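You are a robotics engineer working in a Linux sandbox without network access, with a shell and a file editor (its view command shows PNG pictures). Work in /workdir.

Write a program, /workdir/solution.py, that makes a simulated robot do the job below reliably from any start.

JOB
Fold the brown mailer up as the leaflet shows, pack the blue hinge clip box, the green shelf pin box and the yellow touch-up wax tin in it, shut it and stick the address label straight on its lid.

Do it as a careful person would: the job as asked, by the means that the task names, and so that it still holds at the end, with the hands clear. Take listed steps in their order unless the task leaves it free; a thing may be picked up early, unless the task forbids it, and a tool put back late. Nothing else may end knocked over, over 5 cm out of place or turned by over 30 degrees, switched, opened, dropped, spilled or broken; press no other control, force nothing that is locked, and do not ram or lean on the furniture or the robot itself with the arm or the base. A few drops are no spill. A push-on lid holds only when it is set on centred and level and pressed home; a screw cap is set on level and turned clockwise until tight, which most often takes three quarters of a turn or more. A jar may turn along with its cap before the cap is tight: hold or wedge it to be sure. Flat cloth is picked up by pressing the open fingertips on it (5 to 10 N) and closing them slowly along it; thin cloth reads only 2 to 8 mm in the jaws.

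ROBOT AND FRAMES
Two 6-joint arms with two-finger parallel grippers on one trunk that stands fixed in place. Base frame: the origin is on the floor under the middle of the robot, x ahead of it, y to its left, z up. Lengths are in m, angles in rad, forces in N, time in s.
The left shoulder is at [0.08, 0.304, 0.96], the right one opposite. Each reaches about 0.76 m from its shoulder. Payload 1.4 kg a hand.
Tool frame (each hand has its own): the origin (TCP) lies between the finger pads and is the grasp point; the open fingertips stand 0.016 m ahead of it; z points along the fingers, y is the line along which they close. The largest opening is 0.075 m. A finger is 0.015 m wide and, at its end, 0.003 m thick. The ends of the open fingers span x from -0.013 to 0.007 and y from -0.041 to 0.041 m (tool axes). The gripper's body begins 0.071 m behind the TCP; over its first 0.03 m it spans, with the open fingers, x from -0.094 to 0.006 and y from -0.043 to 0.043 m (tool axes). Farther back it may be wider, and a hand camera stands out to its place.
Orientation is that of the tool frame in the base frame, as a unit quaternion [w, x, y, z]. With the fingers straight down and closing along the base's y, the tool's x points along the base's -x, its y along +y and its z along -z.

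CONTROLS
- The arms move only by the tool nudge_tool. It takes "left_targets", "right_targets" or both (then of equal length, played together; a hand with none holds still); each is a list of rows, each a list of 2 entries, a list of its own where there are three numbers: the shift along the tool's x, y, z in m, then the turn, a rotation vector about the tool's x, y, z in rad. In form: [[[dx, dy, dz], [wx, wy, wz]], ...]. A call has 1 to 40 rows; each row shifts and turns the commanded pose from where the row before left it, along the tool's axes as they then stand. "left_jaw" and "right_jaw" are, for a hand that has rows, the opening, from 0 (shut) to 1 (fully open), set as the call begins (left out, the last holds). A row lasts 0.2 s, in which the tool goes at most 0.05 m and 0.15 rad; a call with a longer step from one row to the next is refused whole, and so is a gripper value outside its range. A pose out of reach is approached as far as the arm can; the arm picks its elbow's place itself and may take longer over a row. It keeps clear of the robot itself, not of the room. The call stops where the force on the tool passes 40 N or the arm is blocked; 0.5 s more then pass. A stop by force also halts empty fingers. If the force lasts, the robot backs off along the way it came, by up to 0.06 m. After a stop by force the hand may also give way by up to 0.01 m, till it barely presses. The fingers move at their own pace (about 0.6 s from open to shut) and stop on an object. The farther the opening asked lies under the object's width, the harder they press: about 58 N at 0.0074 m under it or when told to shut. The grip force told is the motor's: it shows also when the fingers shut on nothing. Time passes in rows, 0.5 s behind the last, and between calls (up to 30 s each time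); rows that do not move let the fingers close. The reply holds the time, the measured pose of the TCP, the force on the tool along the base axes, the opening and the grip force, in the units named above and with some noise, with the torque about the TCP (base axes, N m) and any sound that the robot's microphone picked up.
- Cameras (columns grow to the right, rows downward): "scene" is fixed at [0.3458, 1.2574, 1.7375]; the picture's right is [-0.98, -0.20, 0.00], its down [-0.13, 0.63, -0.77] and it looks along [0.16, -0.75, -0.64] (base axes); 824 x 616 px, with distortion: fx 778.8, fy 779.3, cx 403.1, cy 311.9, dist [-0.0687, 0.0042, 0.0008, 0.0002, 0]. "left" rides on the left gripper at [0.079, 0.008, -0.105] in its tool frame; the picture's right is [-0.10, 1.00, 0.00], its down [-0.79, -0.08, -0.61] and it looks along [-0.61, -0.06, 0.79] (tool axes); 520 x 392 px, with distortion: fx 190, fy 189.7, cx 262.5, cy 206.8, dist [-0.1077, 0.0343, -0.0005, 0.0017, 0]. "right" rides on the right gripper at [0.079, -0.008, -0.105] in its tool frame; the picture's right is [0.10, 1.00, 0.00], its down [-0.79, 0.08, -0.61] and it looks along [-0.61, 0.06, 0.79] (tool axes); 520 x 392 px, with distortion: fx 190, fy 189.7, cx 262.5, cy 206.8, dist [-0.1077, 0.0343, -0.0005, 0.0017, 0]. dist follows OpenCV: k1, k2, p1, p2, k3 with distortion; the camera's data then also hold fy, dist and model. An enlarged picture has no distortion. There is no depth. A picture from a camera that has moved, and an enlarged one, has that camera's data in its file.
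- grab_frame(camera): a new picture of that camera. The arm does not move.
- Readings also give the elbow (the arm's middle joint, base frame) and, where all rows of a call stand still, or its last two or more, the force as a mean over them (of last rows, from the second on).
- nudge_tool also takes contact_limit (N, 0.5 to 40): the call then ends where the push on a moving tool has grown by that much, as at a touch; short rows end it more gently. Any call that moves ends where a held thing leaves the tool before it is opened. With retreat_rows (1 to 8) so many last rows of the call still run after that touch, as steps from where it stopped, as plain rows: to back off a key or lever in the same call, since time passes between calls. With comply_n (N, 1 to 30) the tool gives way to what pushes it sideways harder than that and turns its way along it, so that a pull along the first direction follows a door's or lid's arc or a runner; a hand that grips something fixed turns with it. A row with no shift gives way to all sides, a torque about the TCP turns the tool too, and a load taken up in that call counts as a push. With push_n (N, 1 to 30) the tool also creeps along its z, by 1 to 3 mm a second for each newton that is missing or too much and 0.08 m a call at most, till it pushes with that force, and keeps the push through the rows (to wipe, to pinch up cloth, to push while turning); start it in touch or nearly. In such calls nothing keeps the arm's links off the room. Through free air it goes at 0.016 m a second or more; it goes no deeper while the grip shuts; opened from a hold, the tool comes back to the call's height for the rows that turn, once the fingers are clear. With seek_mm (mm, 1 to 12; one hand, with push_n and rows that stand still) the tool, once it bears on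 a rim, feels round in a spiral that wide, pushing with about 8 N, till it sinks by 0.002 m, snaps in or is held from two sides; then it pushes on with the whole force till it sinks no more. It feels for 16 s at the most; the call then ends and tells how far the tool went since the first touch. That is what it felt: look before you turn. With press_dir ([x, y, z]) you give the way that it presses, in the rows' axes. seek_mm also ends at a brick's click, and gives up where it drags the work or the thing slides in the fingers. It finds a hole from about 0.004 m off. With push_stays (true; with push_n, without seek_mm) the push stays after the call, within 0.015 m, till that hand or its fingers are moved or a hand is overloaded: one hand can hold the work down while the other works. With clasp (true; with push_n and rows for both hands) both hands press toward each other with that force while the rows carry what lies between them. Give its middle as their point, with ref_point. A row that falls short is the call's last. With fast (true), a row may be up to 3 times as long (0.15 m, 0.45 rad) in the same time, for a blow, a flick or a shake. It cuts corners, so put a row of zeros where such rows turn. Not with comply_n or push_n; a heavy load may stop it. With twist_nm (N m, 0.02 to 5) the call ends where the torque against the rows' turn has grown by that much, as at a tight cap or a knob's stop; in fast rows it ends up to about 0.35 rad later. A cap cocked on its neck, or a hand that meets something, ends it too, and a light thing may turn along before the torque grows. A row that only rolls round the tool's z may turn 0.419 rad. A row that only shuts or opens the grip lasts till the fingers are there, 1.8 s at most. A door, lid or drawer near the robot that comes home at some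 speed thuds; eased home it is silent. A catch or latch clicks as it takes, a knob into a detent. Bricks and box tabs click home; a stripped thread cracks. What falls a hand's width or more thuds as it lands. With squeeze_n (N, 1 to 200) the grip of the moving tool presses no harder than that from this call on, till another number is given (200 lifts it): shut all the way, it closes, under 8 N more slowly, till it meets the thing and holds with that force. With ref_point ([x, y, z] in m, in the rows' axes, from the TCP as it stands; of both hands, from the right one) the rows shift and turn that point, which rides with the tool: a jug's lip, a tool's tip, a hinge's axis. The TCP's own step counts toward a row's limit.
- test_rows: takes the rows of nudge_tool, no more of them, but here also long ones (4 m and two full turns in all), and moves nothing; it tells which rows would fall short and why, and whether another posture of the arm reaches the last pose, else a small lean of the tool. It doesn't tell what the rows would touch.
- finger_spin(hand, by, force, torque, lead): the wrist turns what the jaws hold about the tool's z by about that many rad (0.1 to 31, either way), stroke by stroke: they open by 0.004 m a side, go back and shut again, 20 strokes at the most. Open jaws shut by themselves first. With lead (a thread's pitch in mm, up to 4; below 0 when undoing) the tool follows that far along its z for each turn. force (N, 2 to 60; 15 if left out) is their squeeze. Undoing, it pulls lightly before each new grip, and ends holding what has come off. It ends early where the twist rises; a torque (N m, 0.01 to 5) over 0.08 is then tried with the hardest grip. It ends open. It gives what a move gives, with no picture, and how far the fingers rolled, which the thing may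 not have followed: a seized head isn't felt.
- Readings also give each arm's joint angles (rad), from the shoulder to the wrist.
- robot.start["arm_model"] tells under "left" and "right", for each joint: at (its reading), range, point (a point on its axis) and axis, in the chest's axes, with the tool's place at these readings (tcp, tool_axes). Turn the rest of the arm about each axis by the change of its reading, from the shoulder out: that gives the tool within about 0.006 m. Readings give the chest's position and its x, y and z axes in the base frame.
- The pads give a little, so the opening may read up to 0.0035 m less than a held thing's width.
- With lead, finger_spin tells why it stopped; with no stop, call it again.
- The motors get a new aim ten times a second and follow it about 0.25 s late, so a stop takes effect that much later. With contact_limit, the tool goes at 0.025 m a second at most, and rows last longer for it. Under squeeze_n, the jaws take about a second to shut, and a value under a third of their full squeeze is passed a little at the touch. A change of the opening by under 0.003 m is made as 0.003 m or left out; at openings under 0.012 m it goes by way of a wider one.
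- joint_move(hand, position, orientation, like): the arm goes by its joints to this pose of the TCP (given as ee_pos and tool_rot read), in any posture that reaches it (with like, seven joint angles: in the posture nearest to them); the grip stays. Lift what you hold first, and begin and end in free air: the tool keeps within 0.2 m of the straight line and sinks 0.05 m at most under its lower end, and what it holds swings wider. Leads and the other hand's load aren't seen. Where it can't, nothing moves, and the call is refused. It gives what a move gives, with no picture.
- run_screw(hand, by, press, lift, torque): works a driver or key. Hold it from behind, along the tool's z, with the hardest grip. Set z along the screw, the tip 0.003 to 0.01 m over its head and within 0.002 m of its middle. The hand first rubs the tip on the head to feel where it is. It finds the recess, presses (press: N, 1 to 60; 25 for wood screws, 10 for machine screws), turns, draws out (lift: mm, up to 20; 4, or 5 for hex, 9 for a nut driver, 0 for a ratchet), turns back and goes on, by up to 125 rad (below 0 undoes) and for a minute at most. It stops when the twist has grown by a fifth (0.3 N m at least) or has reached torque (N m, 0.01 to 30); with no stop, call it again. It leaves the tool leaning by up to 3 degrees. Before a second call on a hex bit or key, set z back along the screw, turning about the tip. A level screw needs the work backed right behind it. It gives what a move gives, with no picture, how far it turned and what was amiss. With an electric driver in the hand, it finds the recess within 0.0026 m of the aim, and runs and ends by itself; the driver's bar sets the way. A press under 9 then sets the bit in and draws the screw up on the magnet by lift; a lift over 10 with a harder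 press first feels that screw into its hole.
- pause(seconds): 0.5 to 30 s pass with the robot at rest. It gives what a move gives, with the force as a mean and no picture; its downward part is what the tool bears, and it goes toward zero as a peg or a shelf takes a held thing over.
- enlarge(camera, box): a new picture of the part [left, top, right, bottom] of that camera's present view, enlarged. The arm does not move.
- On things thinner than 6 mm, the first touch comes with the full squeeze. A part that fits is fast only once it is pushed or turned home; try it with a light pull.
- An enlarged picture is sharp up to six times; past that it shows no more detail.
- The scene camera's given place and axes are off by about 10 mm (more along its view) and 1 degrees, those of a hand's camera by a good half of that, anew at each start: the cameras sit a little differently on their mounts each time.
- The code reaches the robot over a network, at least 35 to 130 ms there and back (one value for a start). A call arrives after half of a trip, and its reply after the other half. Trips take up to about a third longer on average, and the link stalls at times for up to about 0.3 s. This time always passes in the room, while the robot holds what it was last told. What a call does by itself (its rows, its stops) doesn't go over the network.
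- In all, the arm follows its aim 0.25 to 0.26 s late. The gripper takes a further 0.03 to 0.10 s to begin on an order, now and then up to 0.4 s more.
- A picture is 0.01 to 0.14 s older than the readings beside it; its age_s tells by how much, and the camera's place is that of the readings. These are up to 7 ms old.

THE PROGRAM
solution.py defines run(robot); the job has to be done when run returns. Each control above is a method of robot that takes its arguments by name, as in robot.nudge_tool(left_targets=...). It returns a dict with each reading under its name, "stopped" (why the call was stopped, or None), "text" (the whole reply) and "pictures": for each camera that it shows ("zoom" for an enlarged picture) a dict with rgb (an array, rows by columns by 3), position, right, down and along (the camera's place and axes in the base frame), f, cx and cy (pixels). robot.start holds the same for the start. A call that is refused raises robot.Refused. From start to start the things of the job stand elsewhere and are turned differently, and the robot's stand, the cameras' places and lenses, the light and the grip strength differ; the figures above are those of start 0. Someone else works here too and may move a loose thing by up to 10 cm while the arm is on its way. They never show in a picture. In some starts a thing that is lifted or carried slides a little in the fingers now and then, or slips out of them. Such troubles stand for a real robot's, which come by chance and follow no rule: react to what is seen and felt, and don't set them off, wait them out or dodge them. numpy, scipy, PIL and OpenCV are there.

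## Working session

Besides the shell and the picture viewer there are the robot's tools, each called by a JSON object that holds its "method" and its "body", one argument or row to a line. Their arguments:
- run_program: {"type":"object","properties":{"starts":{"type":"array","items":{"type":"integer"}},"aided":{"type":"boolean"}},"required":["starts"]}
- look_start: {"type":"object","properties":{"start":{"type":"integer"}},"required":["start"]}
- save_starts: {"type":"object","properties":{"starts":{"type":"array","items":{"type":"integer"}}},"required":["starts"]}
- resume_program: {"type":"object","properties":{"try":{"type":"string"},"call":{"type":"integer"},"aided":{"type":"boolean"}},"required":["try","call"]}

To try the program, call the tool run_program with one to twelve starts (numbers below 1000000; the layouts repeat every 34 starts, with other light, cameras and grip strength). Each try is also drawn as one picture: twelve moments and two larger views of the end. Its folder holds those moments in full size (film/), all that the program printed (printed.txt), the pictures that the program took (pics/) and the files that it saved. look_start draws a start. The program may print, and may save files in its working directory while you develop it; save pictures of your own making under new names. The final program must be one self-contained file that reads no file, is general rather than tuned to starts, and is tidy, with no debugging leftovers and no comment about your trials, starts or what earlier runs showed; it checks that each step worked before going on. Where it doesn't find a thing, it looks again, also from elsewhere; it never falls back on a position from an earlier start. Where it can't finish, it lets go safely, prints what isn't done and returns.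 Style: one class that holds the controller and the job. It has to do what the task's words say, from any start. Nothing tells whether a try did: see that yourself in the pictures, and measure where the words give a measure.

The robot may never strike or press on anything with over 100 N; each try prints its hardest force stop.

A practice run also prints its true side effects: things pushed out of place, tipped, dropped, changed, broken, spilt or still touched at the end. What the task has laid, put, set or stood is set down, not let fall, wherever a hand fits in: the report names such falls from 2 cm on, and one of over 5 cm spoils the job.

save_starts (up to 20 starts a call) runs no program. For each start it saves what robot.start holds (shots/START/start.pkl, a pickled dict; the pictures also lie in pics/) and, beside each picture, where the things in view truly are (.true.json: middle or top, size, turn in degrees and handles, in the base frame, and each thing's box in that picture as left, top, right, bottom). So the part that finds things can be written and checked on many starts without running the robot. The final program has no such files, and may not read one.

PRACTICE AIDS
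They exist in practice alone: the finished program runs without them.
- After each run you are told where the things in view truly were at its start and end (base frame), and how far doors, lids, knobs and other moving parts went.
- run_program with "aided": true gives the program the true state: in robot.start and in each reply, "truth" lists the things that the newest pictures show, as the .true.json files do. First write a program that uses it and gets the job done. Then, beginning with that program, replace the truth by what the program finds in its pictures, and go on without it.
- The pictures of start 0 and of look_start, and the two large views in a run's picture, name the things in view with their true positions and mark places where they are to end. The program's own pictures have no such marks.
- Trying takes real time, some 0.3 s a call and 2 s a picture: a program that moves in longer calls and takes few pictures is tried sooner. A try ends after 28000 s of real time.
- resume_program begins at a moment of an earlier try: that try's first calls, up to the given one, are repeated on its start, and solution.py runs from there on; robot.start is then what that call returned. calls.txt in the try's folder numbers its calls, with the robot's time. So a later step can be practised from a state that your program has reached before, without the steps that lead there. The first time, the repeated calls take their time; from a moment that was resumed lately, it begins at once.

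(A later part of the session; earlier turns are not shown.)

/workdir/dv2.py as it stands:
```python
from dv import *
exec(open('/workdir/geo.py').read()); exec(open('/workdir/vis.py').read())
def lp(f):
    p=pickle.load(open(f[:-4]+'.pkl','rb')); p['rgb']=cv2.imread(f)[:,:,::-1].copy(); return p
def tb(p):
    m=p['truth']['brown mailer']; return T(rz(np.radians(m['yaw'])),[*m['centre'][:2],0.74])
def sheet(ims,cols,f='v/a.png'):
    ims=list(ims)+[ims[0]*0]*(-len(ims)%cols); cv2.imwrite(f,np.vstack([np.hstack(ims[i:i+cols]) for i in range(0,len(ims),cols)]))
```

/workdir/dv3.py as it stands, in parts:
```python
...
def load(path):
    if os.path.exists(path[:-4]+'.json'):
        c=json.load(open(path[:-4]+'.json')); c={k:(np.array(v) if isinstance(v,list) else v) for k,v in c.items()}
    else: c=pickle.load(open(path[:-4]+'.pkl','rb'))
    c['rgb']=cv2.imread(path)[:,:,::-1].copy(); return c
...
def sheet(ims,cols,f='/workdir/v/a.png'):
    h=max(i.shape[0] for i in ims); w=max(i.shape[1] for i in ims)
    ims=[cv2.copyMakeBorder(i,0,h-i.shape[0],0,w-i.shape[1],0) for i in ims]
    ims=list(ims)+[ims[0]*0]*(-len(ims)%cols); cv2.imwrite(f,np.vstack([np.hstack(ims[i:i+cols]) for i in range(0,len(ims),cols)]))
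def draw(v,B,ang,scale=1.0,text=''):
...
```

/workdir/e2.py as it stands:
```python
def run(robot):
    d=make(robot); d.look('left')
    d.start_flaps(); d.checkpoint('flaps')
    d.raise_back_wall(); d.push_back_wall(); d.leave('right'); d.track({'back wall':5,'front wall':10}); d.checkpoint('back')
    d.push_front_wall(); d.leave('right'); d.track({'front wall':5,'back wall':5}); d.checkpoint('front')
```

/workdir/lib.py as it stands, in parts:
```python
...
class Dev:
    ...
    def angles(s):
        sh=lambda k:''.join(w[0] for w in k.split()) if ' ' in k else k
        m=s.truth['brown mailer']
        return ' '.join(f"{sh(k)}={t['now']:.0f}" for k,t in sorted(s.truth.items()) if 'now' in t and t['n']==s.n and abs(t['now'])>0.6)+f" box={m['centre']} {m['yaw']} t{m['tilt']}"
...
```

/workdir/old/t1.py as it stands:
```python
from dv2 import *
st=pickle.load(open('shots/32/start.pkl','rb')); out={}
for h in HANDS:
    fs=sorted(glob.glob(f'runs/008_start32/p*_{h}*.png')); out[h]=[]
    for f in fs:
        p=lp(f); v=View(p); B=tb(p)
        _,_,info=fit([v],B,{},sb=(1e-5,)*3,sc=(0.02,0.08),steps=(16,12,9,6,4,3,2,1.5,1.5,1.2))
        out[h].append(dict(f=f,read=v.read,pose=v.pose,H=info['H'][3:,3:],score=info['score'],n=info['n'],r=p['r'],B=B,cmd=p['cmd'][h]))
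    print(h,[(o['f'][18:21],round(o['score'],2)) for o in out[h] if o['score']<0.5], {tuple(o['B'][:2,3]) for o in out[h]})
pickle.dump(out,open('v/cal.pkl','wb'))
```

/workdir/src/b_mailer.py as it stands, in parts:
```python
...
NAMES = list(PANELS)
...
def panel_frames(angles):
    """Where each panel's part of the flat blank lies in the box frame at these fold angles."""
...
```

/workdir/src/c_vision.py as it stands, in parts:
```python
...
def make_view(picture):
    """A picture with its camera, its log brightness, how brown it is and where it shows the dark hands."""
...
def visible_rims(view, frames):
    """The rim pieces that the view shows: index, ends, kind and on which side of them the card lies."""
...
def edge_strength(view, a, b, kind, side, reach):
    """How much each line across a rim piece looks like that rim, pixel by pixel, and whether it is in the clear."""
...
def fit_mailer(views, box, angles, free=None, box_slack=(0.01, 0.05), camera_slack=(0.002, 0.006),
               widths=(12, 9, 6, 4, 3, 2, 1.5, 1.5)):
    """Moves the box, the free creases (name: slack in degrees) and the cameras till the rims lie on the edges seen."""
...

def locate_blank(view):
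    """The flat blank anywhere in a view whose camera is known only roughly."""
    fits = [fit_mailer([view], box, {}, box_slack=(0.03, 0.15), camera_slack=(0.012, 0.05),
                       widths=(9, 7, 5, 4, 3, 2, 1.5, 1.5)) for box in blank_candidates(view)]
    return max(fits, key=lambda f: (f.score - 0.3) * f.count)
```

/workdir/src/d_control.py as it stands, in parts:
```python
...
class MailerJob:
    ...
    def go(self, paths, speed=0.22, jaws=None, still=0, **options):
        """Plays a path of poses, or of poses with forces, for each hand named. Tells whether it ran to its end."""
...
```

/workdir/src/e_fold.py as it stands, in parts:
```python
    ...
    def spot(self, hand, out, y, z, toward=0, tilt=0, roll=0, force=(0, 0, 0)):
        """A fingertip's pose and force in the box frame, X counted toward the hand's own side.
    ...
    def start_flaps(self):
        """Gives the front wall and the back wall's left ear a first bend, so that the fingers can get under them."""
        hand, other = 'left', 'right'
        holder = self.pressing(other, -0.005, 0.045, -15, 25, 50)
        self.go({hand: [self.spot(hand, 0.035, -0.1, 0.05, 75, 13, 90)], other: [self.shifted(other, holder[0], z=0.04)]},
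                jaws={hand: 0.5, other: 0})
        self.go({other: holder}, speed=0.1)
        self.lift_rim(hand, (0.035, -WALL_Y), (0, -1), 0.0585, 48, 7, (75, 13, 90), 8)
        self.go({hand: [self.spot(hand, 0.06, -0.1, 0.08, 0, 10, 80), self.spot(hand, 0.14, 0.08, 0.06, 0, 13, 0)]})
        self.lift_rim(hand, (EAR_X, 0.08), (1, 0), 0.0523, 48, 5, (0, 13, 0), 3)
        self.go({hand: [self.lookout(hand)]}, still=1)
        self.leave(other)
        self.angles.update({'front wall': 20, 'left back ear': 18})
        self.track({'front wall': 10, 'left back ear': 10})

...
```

```bash
cd /workdir && cat dry.py t1.py opt.py | head -170
```

```text
exec(open('/workdir/clr.py').read().split("if __name__")[0])
class Dry(MailerJob):
    def __init__(s,x=0.40,y=0.0,h=-90,angles=None,thr=0.004,quiet=False):
        st=pickle.load(open('/workdir/shots/32/start.pkl','rb')); s.rec={h:[] for h in HANDS}; s.ready=False
        super().__init__(types.SimpleNamespace(start=st)); s.box=on_bench(x,y,h); s.angles=dict(angles or {}); s.thr=thr; s.n=0; s.ready=True; s.quiet=quiet; s.angle_fn=None; s.extra=[]
    def true_pose(s,h): return s.arms[h].aim if s.ready else s.read_pose(h)
    def felt(s,h): return s.arms[h].force
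    def call(s,*a,**k): return None
    def anchor(s,h): pass
    def log(s,*a): pass
    def shot(s,*a,**k): pass
    def track(s,*a,**k): return types.SimpleNamespace(score=0.6)
    def settle(s,*a,**k): return 0
    def put(s,h,M,jaw=None):
        M=M[0] if isinstance(M,tuple) else M; a=s.arms[h]; a.q=solve_joints(a.model,M,a.model.at)[0]; a.aim=a.sent=M; a.force=np.zeros(3)
        if jaw is not None: a.jaw=jaw
    def command_for(s,hand,aim,force):
        M=super().command_for(hand,aim,force); s.rec[hand].append((aim,force,s.arms[hand].q.copy(),M)); return M
    def send(s,commands,jaws,options):
        s.n+=1
        for h in jaws: s.arms[h].jaw=jaws[h]
        for h,c in commands.items(): s.arms[h].sent=c[-1]
        n=max(len(r) for r in s.rec.values()); W={}; 
        def note(k,v): W[k]=min(W.get(k,9),v)
        for i in range(n):
            ang=dict(s.angles); M={h:(s.rec[h][i][0] if s.rec[h] else s.arms[h].aim) for h in HANDS}
            if s.angle_fn: ang.update(s.angle_fn({h:apply(inverse(s.box)@M[h],TIP) for h in HANDS}))
            fr=panel_frames(ang); C={h:cloud(inverse(s.box)@M[h],s.arms[h].jaw) for h in HANDS}
            for h in HANDS:
                for k,P in C[h].items():
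                    k=k[:3]
                    if s.rec[h] and k!='tip': note(f'{h[0]}{k}-bench',P[:,2].min()-0.003)
                    if P[:,2].min()>0.26: continue
                    for nme,hull in zip(NAMES,HULLS):
                        if abs(fr[nme][2,2])<0.9999 or fr[nme][2,3]>0.002: note(f'{h[0]}{k}-{SH(nme)}',panel_dist(P,fr[nme],hull))
                if s.rec[h]:
                    aim,F,q,Mc=s.rec[h][i]; m=s.arms[h].model; e=gap(forward(m,q)[0],aim)
                    if e[0]>0.002 or e[1]>0.02: note(f'{h[0]}IK',-max(e[0],e[1]*0.1))
                    qc,_=solve_joints(m,Mc,q); Wc=forward(m,qc)[2]; mg=np.minimum(qc-m.limits[:,0],m.limits[:,1]-qc)
                    if mg.min()<0.06: note(f'{h[0]}lim{mg.argmin()}',mg.min()*0.057)
                    for k,p,r in(('w3',Wc[3],0.098),('w4',Wc[4],0.104),('cam',apply(Mc,[0.087,0,-0.118]),0.06),('palm',apply(Mc,[-0.09,0,-0.08]),0.1)):
                        note(f'{h[0]}BODY{k}',np.hypot(max(p[0]-0.12,0),max(p[2]-0.836,0))-r-0.01)
            A,B=(np.vstack(list(C[h].values()))[::2] for h in HANDS); note('HANDS',cKDTree(A).query(B)[0].min()-0.008)
            A,B=(np.vstack(list(cloud(s.rec[h][i][3] if s.rec[h] else s.arms[h].sent,s.arms[h].jaw).values()))[::2] for h in HANDS); note('CMD',cKDTree(A).query(B)[0].min()-0.016)
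        o=' '.join(f'{k}:{v*1e3:.0f}' for k,v in W.items() if v<s.thr)
        if o or not s.quiet: print(f'{s.n:2d} rows{len(next(iter(commands.values())))-1} '+' '.join(f"{h[0]}{fm(apply(inverse(s.box)@s.arms[h].aim,TIP)*1e3)}" for h in commands),o)
        s.rec={h:[] for h in HANDS}; return True
exec(open('/workdir/dry.py').read())
for b in((0.4,0,-90),(0.4,0.13,-77)):
  D=Dry(*b,thr=0.002,quiet=True); print(b)
  for h in HANDS: D.put(h,D.lookout(h),0)
  D.start_flaps(); D.angles={'back wall':84,'front wall':20}; print('push'); n=D.n
  D.angle_fn=lambda t:{'front wall':np.clip(np.degrees(np.arctan2(t['left'][2],-t['left'][1]-WALL_Y))+9,20 if D.n<n+6 else 85,150) if t['left'][2]<0.06 and D.n>n+2 else 20 if D.n<n+3 else 85}
  D.push_front_wall(); D.angle_fn=None; D.leave('right')
exec(open('/workdir/dry.py').read())
import itertools
def coarse(P,s):
    _,i=np.unique(np.round(P/s).astype(int),axis=0,return_index=True); return P[i]
FC=np.r_[coarse(FING[FING[:,2]>-0.02],0.003),coarse(FING[FING[:,2]<=-0.02],0.007),FING[(FING[:,0]>0.0059)&(FING[:,1]>0.002)][::3]]
BODYC=coarse(np.vstack(list(PARTS.values())),0.012)
def tool_cloud(jaw,skip):
    F=FC+[0,jaw*0.0375,0]; F=np.r_[F,F*[1,-1,1]]; return F[F[:,2]<TIP[2]-skip],BODYC
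def sdist(P,ang,skip=()):
    fr=panel_frames(ang); return min([(panel_dist(P,fr[n],h),SH(n)) for n,h in zip(NAMES,HULLS) if SH(n) not in skip and (abs(fr[n][2,2])<0.9999 or fr[n][2,3]>0.002)]+[(9,'')])
BOXES=[(0.40,0.0,-90),(0.40,0.13,-77)]
JOBS=[job(*b) for b in BOXES]
def raw(j,hand,out,y,z,toward,tilt,roll):
    flip=np.array([SIDE[hand],1,1]); cam=turn_z(roll)@[0,-1,0]
    return tip_at(flip*[out,y,z],axes(lean(180-toward,tilt)*flip,cam*flip))
def arm_margin(hand,M,F=(0,0,0)):
    o=[]
    for j in JOBS:
        m=j.arms[hand].model; W=j.box@M; Fw=j.box[:3,:3]@(np.array([SIDE[hand],1,1])*F)
        q,e=solve_joints(m,W,np.radians([-SIDE[hand]*-20,35,115,0,65,0]))
        if e>1e-3: o.append((-0.01-e,'IK')); continue
        qc=q+forward(m,q)[1].T@np.r_[Fw,np.cross(W[:3,:3]@TIP,Fw)]*(1/STIFFNESS+FLEX); Mc,_,Wc=forward(m,qc)
        mg=np.minimum(np.minimum(q,qc)-m.limits[:,0],m.limits[:,1]-np.maximum(q,qc)); mg[2]=min(mg[2],q[2]-0.6); o.append((mg.min()*0.057*1.5,f'q{mg.argmin()}'))
        o+=[((np.hypot(max(p[0]-0.12,0),max(p[2]-0.836,0))-r)*0.7,'B'+k) for k,p,r in(('w3',Wc[3],0.098),('w4',Wc[4],0.104),('cam',apply(Mc,[0.087,0,-0.118]),0.06),('palm',apply(Mc,[-0.09,0,-0.08]),0.1))]
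    return min(o)
def rate(hand,tip,att,angs,jaw=0,skip=0.025,touch=(),others=(),F=(0,0,0),floor=-9,xmax=None):
    M=raw(None,hand,*tip,*att); f,b=tool_cloud(jaw,skip); f,b=apply(M,f),apply(M,b); P=np.r_[f,b]
    r=[(P[:,2].min()-0.003,'bench')]
    if xmax: r.append((xmax-(P[P[:,2]<0.085][:,0]*SIDE[hand]).max(),'xmax'))
    for T in others: r.append((T.query(P)[0].min()-0.01,'other'))
    if min(r)[0]<floor: return min(r)
    for a in angs:
        r+=[sdist(f,a,touch),sdist(b,a)]
        if min(r)[0]<floor: return min(r)
    return min(r+[arm_margin(hand,M,F)])
def tree(hand,tips_atts,jaw=0):
    P=np.vstack(tool_cloud(jaw,0)); return cKDTree(np.vstack([apply(raw(None,hand,*t),P) for t in tips_atts]))
def search(hand,tips,angs,towards,tilts,rolls,top=3,**k):
    R=[]; fl=-9
    for t,att in itertools.product(tips,itertools.product(towards,tilts,rolls)):
        v=rate(hand,t,att,angs,floor=fl,**k); R.append((v,t,att)); R.sort(key=lambda r:-r[0][0]); R=R[:top]
        if len(R)==top: fl=R[-1][0][0]
    print(' | '.join(f"{v[0]*1e3:.0f}{v[1]} {fm(np.array(t)*1e3) if len(tips)>1 else ''}{tuple(map(int,a))}" for v,t,a in R)); return R
```

View /workdir/start0/pics/000_scene.png

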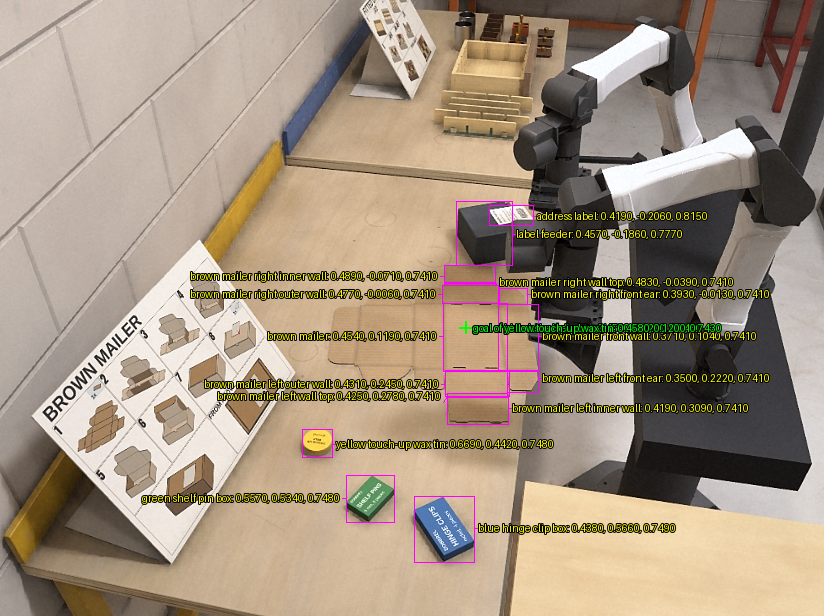

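```bash
cd /workdir && python3 - <<'E'
import re
s=open('src/e_fold.py').read()
s=s.replace("self.go({hand: [self.spot(hand, 0.06, -0.1, 0.08, 0, 10, 80), self.spot(hand, 0.14, 0.08, 0.06, 0, 13, 0)]})",
"self.go({hand: [self.spot(hand, 0.06, -0.11, 0.07, 0, 10, 80), self.spot(hand, 0.16, -0.04, 0.07, 0, 13, 20),\n                        self.spot(hand, 0.16, 0.08, 0.04, 0, 13, 0)]})")
open('src/e_fold.py','w').write(s)
E
python3 t1.py; ./mk e2.py 30 slid
```

```text
(0.4, 0, -90)
push
19 rows9 l[-50 -125 11] r[35 26 5] lBODYpalm:-0
20 rows5 l[-50 -85 39] ltip-fw:0 lfin-fw:1
22 rows13 l[-50 -20 32] ltip-fw:2
23 rows13 l[-50 -52 48] ltip-fw:2
(0.4, 0.13, -77)
push
20 rows5 l[-50 -85 39] ltip-fw:0 lfin-fw:1
22 rows13 l[-50 -20 32] ltip-fw:2
23 rows13 l[-50 -52 48] ltip-fw:2
resume 030_start32 call 33
```

{"method": "resume_program", "body": {
  "try": "030_start32",
  "call": 33,
  "aided": true
}}

```text
start 32: the program ran to its end; ended at 180 s after 68 calls; force stops 0; side effects: none; picture: runs/045_start32/film.png
truly, at the start (base frame, m): brown mailer middle [0.418, -0.009, 0.741], turned -96.0 degrees; blue hinge clip box middle [0.505, 0.387, 0.749], turned 174.0 degrees; brown mailer inside top [0.422, -0.01, 0.743], turned -96.0 degrees; green shelf pin box middle [0.487, 0.286, 0.748], turned 15.0 degrees; yellow touch-up wax tin middle [0.572, 0.26, 0.748], turned -102.0 degrees; address label middle [0.525, -0.321, 0.815], turned -111.0 degrees; brown mailer left front ear middle [0.347, 0.118, 0.741], turned to -0.0 degrees (shut 90.0, open 0.0); brown mailer left inner wall middle [0.438, 0.183, 0.741], turned to 0.0 degrees (shut 90.0, open 0.0); brown mailer left wall top middle [0.434, 0.151, 0.741], turned to 0.0 degrees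 (shut 90.0, open 0.0); brown mailer right inner wall middle [0.399, -0.202, 0.741], turned to 0.0 degrees (shut 90.0, open 0.0); brown mailer left outer wall middle [0.431, 0.118, 0.741], turned to -0.0 degrees (shut 90.0, open 0.0); label feeder middle [0.565, -0.336, 0.777], turned -111.0 degrees; brown mailer right wall top middle [0.403, -0.17, 0.741], turned to 0.0 degrees (shut 90.0, open 0.0); brown mailer right front ear middle [0.323, -0.12, 0.741], turned to -0.0 degrees (shut 90.0, open 0.0); brown mailer front wall middle [0.334, -0.001, 0.741], turned to 0.0 degrees (shut 90.0, open 0.0); brown mailer left back ear middle [0.513, 0.101, 0.741], turned to 0.0 degrees (shut 90.0, open 0.0)
truly, at the end (base frame, m): brown mailer middle [0.403, 0.004, 0.742], turned -90.0 degrees; blue hinge clip box middle [0.505, 0.387, 0.749], turned 174.0 degrees; brown mailer inside top [0.407, 0.004, 0.743], turned -90.0 degrees; green shelf pin box middle [0.487, 0.286, 0.748], turned 15.0 degrees; yellow touch-up wax tin middle [0.572, 0.26, 0.748], turned -102.0 degrees; address label middle [0.525, -0.321, 0.815], turned -111.0 degrees; brown mailer left outer wall middle [0.404, 0.132, 0.742], turned to 0.2 degrees (shut 90.0, open 0.0); brown mailer right outer wall middle [0.402, -0.124, 0.742], turned to 0.3 degrees (shut 90.0, open 0.0); brown mailer left front ear middle [0.32, 0.124, 0.742], turned to 0.5 degrees (shut 90.0, open 0.0); brown mailer right front ear middle [0.318, -0.115, 0.742], turned to 1.0 degrees (shut 90.0, open 0.0); brown mailer left wall top middle [0.404, 0.165, 0.742], turned to 0.4 degrees (shut 90.0, open 0.0); brown mailer right wall top middle [0.402, -0.157, 0.742], turned to 0.4 degrees (shut 90.0, open 0.0); brown mailer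 left inner wall middle [0.404, 0.197, 0.742], turned to -0.0 degrees (shut 90.0, open 0.0); brown mailer right inner wall middle [0.402, -0.189, 0.742], turned to -0.0 degrees (shut 90.0, open 0.0); brown mailer right back ear middle [0.486, -0.116, 0.742], turned to 0.0 degrees (shut 90.0, open 0.0); brown mailer left back ear middle [0.487, 0.123, 0.742], turned to 0.0 degrees (shut 90.0, open 0.0)
truly, parts that move: brown mailer left front ear turns from 90 (shut) to 0 (open) degrees: -0 at the start, -0 to 0.5 on the way, 0.5 at the end; brown mailer left inner wall turns from 90 (shut) to 0 (open) degrees: 0 at the start, 0 to 0 on the way, -0 at the end; brown mailer left wall top turns from 90 (shut) to 0 (open) degrees: 0 at the start, 0 to 0.5 on the way, 0.4 at the end; brown mailer right inner wall turns from 90 (shut) to 0 (open) degrees: 0 at the start, 0 to 0 on the way, -0 at the end; brown mailer left outer wall turns from 90 (shut) to 0 (open) degrees: -0 at the start, -0 to 1 on the way, 0.2 at the end; brown mailer right wall top turns from 90 (shut) to 0 (open) degrees: 0 at the start, 0 to 0.4 on the way, 0.4 at the end; brown mailer right front ear turns from 90 (shut) to 0 (open) degrees: -0 at the start, -0 to 1.1 on the way, 1 at the end; brown mailer front wall turns from 90 (shut) to 0 (open) degrees: 0 at the start, 0 to 10.7 on the way, 0 at the end
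 39 rim [57.3 -5.2] l tip[-34 -95 -1] err[1 1 -2] F[-0 7 -1]  dbox[-3 1 1]
   !! 40 left hand out of reach, approached as far as the arm can: row 6 (row 6: the arm would meet the other arm; short by 0.004 m and 0.017 rad)
 40 lifted [50.4 23. ] l tip[-35 -88 27] err[0 0 0] F[-0 0 -1] bw=6 fw=11 dbox[-3 2 1] tilt5
   !! 41 left hand out of reach, approached as far as the arm can: row 1 (row 1: the arm would meet the other arm; short by 0.028 m and 0.035 rad)
 41 left l tip[-35 -88 27] err[0 0 0] F[-0 0 -0] bw=6 fw=11 dbox[-3 2 1] tilt6
 45 rim [11.4 38.3] l tip[-88 112 45] err[40 32 39] F[4 -1 -10]  dbox[-3 2 1]
 46 lifted [ 7.9 74.5] l tip[-85 113 80] err[23 33 41] F[3 -1 -12]  dbox[-3 2 1]
 47 left l tip[-126 114 83] err[8 34 38] F[2 -1 -12]  dbox[-3 2 1]
 53 track 0.63 n645 fw:2 lbe:1 |  dbox[-4 -0 1]
== flaps call 53 t=76
 56 holder r tip[-10 -32 8] err[-0 -2 2] F[-0 2 -18]  dbox[-4 -0 1]
 62 dwelt l tip[-114 92 65] err[8 34 38] F[1 -1 -4]  dbox[-4 -0 1]
   IK 65 left [0.003 0.013] [0.03 1.33 0.72 1.54 0.55 -1.44]
 67 track 0.50 n308 bw:49 lbe:2 |  dbox[-5 -0 0]
 70 push 82 l tip[-77 56 45] err[3 -13 -1] F[-1 -0 0]  dbox[-5 -0 0]
 71 push 115 l tip[-76 12 34] err[-1 -30 -12] F[0 0 -1]  dbox[-5 -0 0]
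 72 push 148 l tip[-79 -6 11] err[-9 -26 -21] F[-0 -0 -0]  dbox[-5 -0 0]
 75 settled l tip[-69 22 34] err[1 2 2] F[-2 0 3]  dbox[-5 -0 0]
 76 dwelt l tip[-70 23 34] err[0 3 3] F[-2 0 3]  dbox[-5 -0 0]
 79 track 0.51 n289 bw:85 |  dbox[-4 1 1]
 84 track 0.54 n683 bw:86 fw:0 |  dbox[-4 1 1]
== back call 84 t=142
 86 behind l tip[-51 -131 2] err[-1 -2 -2] F[0 0 -0]  dbox[-4 1 1]
 87 push 50 l tip[-38 -77 48] err[12 19 16] F[0 1 -1]  dbox[-4 1 1]
 88 push 99 l tip[-48 -33 67] err[2 22 18] F[1 2 -2]  dbox[-4 1 1]
 89 push 148 l tip[-65 -19 19] err[-15 1 -13] F[-0 -0 1]  dbox[-4 1 1]
 92 settled l tip[-49 -20 32] err[1 0 0] F[-1 -1 2]  dbox[-4 1 1]
 93 dwelt l tip[-49 -19 33] err[1 1 1] F[-1 -1 2]  dbox[-4 1 1]
 96 track 0.50 n218 fw:85 |  dbox[-3 -1 0]
101 track 0.48 n608 fw:78 bw:87 |  dbox[-3 0 1]
== front call 101 t=180
```

```bash
cd /workdir && cat dv3.py; cat clr.py | head -40; ls runs/044_start32 runs/045_start32 | head -80
```

```text
import json,glob,pickle,sys,time,os
for _f in ('a_base','b_mailer','c_vision'): exec(open(f'/workdir/src/{_f}.py').read())
np.set_printoptions(precision=4,suppress=True,linewidth=200)
def load(path):
    if os.path.exists(path[:-4]+'.json'):
        c=json.load(open(path[:-4]+'.json')); c={k:(np.array(v) if isinstance(v,list) else v) for k,v in c.items()}
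    else: c=pickle.load(open(path[:-4]+'.pkl','rb'))
    c['rgb']=cv2.imread(path)[:,:,::-1].copy(); return c
def truth(s):
    th={}
    for f in glob.glob(f'/workdir/shots/{s%34}/pics/*.true.json'):
        for t in json.load(open(f))['things']: th[t['name']]=t
    return th
def sheet(ims,cols,f='/workdir/v/a.png'):
    h=max(i.shape[0] for i in ims); w=max(i.shape[1] for i in ims)
    ims=[cv2.copyMakeBorder(i,0,h-i.shape[0],0,w-i.shape[1],0) for i in ims]
    ims=list(ims)+[ims[0]*0]*(-len(ims)%cols); cv2.imwrite(f,np.vstack([np.hstack(ims[i:i+cols]) for i in range(0,len(ims),cols)]))
def draw(v,B,ang,scale=1.0,text=''):
    im=cv2.resize(v.rgb[:,:,::-1],None,fx=scale,fy=scale,interpolation=cv2.INTER_CUBIC if scale>=1 else cv2.INTER_AREA); L=panel_frames(ang)
    if B is not None:
      k,A,Bq,kind,_=visible_rims(v,np.array([B@L[n] for n in NAMES]))
      for a,b,c in zip(project(v,A),project(v,Bq),kind):
        a,b=a+(b-a)*0.25,b-(b-a)*0.25
        cv2.line(im,tuple(np.int32(((a+.5)*scale-.5)*16)),tuple(np.int32(((b+.5)*scale-.5)*16)),[(255,0,0),(0,160,0),(0,0,255),(255,0,255),(0,255,255)][c],1,cv2.LINE_AA,4)
    cv2.putText(im,text,(2,14),0,0.5,(0,0,255),1)
    return im
# offline clearance / reach checker
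import glob,pickle,types
for _f in sorted(glob.glob('/workdir/src/[a-x]_*.py')): pass
exec(''.join(open(f).read() for f in sorted(glob.glob('/workdir/src/[a-x]_*.py'))))
np.set_printoptions(precision=3,suppress=True,linewidth=200)
from scipy.spatial import cKDTree
def fm(v,n=0): return '['+' '.join(f'{x:.{n}f}' for x in v)+']'
def job(x=0.40,y=0.0,h=-90):
    st=pickle.load(open('/workdir/shots/32/start.pkl','rb'))
    j=MailerJob(types.SimpleNamespace(start=st)); j.box=on_bench(x,y,h); return j
def _box(x0,x1,y0,y1,z0,z1,s=0.004):
    g=np.stack(np.meshgrid(*[np.linspace(a,b,max(2,int((b-a)/s)+1)) for a,b in((x0,x1),(y0,y1),(z0,z1))],indexing='ij'),-1)
    m=np.ones(g.shape[:3],bool); m[1:-1,1:-1,1:-1]=False; return g[m]
def _finger():
    P=[]
    for z in np.arange(0.016,-0.06,-0.002):
        x0=np.interp(-z,[-0.014,0.028,0.04,0.045],[-0.007,-0.05,-0.07,-0.092]); t=np.interp(-z,[-0.016,0.01,0.02,0.04],[0.0025,0.007,0.013,0.025])
        for x in np.linspace(x0,0.006,max(4,int((0.006-x0)/0.003))):
            for y in np.linspace(0,t,2+int(t/0.004)): P.append((x,y,z))
    return np.array(P)
FING=_finger(); a=np.linspace(0,6.28,36)
PARTS=dict(palm=_box(-0.094,0.007,-0.045,0.045,-0.1,-0.06),motor=np.array([(-0.044+0.03*np.cos(t),0.03*np.sin(t),z) for t in a for z in np.arange(-0.22,-0.1,0.005)]),
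           cam=np.r_[_box(0.074,0.1,-0.02,0.02,-0.131,-0.1),_box(0.0,0.08,-0.012,0.012,-0.135,-0.12)])
def cloud(M,jaw):
    w=jaw*0.0375; F=FING+[0,w,0]; tip=F[:,2]>0.002
    c=dict(tipP=F[tip],tipM=F[tip]*[1,-1,1],finP=F[~tip],finM=F[~tip]*[1,-1,1],**PARTS); return {k:apply(M,v) for k,v in c.items()}
def panel_dist(P,fr,hull):
    p=apply(inverse(fr),P); d=np.roll(hull,-1,0)-hull; d/=np.linalg.norm(d,axis=1)[:,None]
    out=np.maximum(0,-(d[:,0]*(p[:,None,1]-hull[:,1])-d[:,1]*(p[:,None,0]-hull[:,0])).min(1))
    return np.hypot(out,p[:,2]-CARD/2).min()-CARD/2
SH=lambda k:''.join(w[0] for w in k.split()) if ' ' in k else k
def clear(j,hand,M,jaw,ang,thr=0.004,other=None,q0=None):
    F=np.zeros(3)
    if isinstance(M,tuple): M,F=M
    c=cloud(inverse(j.box)@M,jaw); fr=panel_frames(ang); o=[]
    for k,P in c.items():
        if P[:,2].min()<thr+0.003: o.append(f'{k}-bench:{P[:,2].min()*1e3:.0f}')
        for n,h in zip(NAMES,HULLS):
            d=panel_dist(P,fr[n],h)
            if d<thr and abs(fr[n][2,2])<0.9999: o.append(f'{k}-{SH(n)}:{d*1e3:.0f}')
runs/044_start32:
calls.txt
ck_back.pkl
ck_flaps.pkl
ck_front.pkl
film
film.png
p034_left.pkl
p034_left.png
p062_left.pkl
p062_left.png
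p063_right.pkl
p063_right.png
p076_left.pkl
p076_left.png
p088_left.pkl
p088_left.png
p092_left.pkl
p092_left.png
p093_right.pkl
p093_right.png
p105_left.pkl
p105_left.png
p109_left.pkl
p109_left.png
p110_right.pkl
p110_right.png
pics
printed.txt
solution.py

runs/045_start32:
calls.txt
ck_back.pkl
ck_flaps.pkl
ck_front.pkl
film
film.png
p034_left.pkl
p034_left.png
p052_left.pkl
p052_left.png
p053_right.pkl
p053_right.png
p067_left.pkl
p067_left.png
p079_left.pkl
p079_left.png
p083_left.pkl
p083_left.png
p084_right.pkl
p084_right.png
p096_left.pkl
p096_left.png
p100_left.pkl
p100_left.png
p101_right.pkl
p101_right.png
pics
printed.txt
solution.py
```

```bash
cd /workdir && cat >> dv3.py <<'E'
def pview(path):
    c=load(path); v=make_view(c); v.pose=v.prior=c['prior']; v.c=c; return v
def tangles(c):
    return {k:t['now'] for k,t in c['truth'].items() if 'now' in t}
E
cat > t2.py <<'E'
exec(open('/workdir/dv3.py').read())
ims=[]
for r,n in((44,'p092_left'),(44,'p093_right'),(45,'p100_left'),(45,'p101_right'),(44,'p062_left'),(44,'p076_left')):
    v=pview(f'runs/0{r}_start32/{n}.png'); a=tangles(v.c); f=fit_mailer([v],v.c['box'],a)
    ims.append(draw(v,f.box,a,1.0,f'{r} {n} {f.score:.2f}'))
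sheet(ims,3)
E
python3 t2.py
```

```text
(no output)
```

View /workdir/v/a.png

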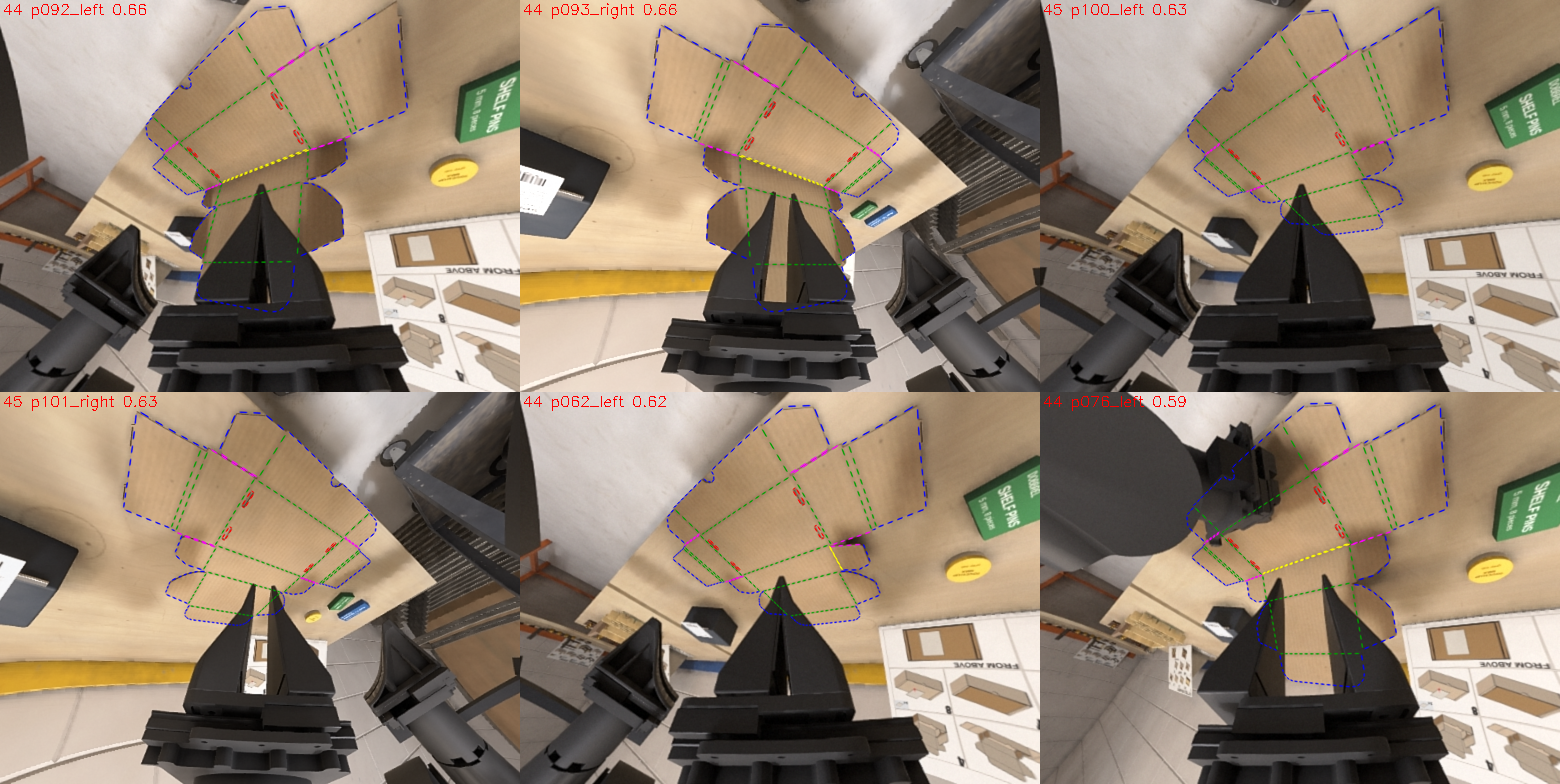

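```bash
cd /workdir && python3 - <<'E'
s=open('src/c_vision.py').read()
s=s.replace('''def locate_blank(view):''','''def evidence(fit):
    return (fit.score - 0.3) * fit.count


def scan_crease(views, box, angles, name, span, step=2.5):
    """The angles within the span at which the rims that this crease carries lie best on edges, best first."""
    tried = np.arange(span[0], span[1] + 1, step)
    support = np.zeros(len(tried))
    for i, angle in enumerate(tried):
        local = panel_frames({**angles, name: angle})
        frames = np.array([box @ local[n] for n in NAMES])
        for view in views:
            _, a, b, kind, side = visible_rims(view, frames)
            if len(a):
                strength, clear, _, weight = edge_strength(view, a, b, kind, side, 2)
                support[i] += (((strength * clear).max(1) - 0.33) * weight * clear[:, 2]).sum()
    padded = np.r_[-np.inf, support, -np.inf]
    peaks = np.nonzero((support >= padded[:-2]) & (support >= padded[2:]))[0]
    return tried[peaks[np.argsort(-support[peaks])]]


def measure_mailer(views, box, angles, spans, slack=(0.008, 0.06)):
    """The box's pose and the angles of the creases named, each of which may lie anywhere in its span."""
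    free = {name: 12 for name in spans}
    best = fit_mailer(views, box, angles, free, slack)
    for name, span in spans.items():
        for view, placed in zip(views, best.poses):
            view.pose = placed
        fits = [fit_mailer(views, best.box, {**best.angles, name: angle}, free, slack, widths=(4, 3, 2, 1.5, 1.5))
                for angle in scan_crease(views, best.box, best.angles, name, span)[:2]]
        best = max([best] + fits, key=evidence)
    return best


def locate_blank(view):''').replace("key=lambda f: (f.score - 0.3) * f.count)","key=evidence)")
open('src/c_vision.py','w').write(s)
E
cat > t3.py <<'E'
exec(open('/workdir/dv3.py').read())
import time
for r,ns,wrong in ((44,['p092_left','p093_right'],{'back wall':20,'front wall':85}),(45,['p100_left','p101_right'],{'back wall':85,'front wall':85}),(45,['p096_left'],{'front wall':85}),(45,['p079_left'],{'back wall':85}),(44,['p062_left','p063_right'],{'left back ear':60}),(44,['p062_left'],{'left back ear':0}),(44,['p076_left'],{'back wall':10,'left back ear':40}),(44,['p088_left'],{'back wall':50,'left back ear':40})):
    vs=[pview(f'runs/0{r}_start32/{n}.png') for n in ns]; c=vs[-1].c; a=tangles(c); t=time.time()
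    f=measure_mailer(vs,c['box'],{**a,**wrong},{k:(-10,120) for k in wrong})
    print(r,ns,f'{f.score:.2f}',{k:(round(f.angles[k],1),a.get(k)) for k in wrong},f'{time.time()-t:.1f}s')
E
python3 t3.py
```

```text
44 ['p092_left', 'p093_right'] 0.67 {'back wall': (np.float64(83.0), 82.7), 'front wall': (np.float64(1.4), 1.2)} 0.8s
45 ['p100_left', 'p101_right'] 0.64 {'back wall': (np.float64(-0.6), 0.0), 'front wall': (np.float64(0.7), 0.0)} 0.9s
45 ['p096_left'] 0.63 {'front wall': (np.float64(0.5), 0.0)} 0.3s
45 ['p079_left'] 0.63 {'back wall': (np.float64(-0.7), -0.0)} 0.3s
44 ['p062_left', 'p063_right'] 0.63 {'left back ear': (np.float64(15.7), 21.3)} 0.5s
44 ['p062_left'] 0.62 {'left back ear': (np.float64(14.5), 21.3)} 0.3s
44 ['p076_left'] 0.59 {'back wall': (np.float64(50.9), 51.3), 'left back ear': (np.float64(-3.0), 3.2)} 0.5s
44 ['p088_left'] 0.67 {'back wall': (np.float64(82.9), 82.7), 'left back ear': (np.float64(-3.5), -2.7)} 0.5s
```

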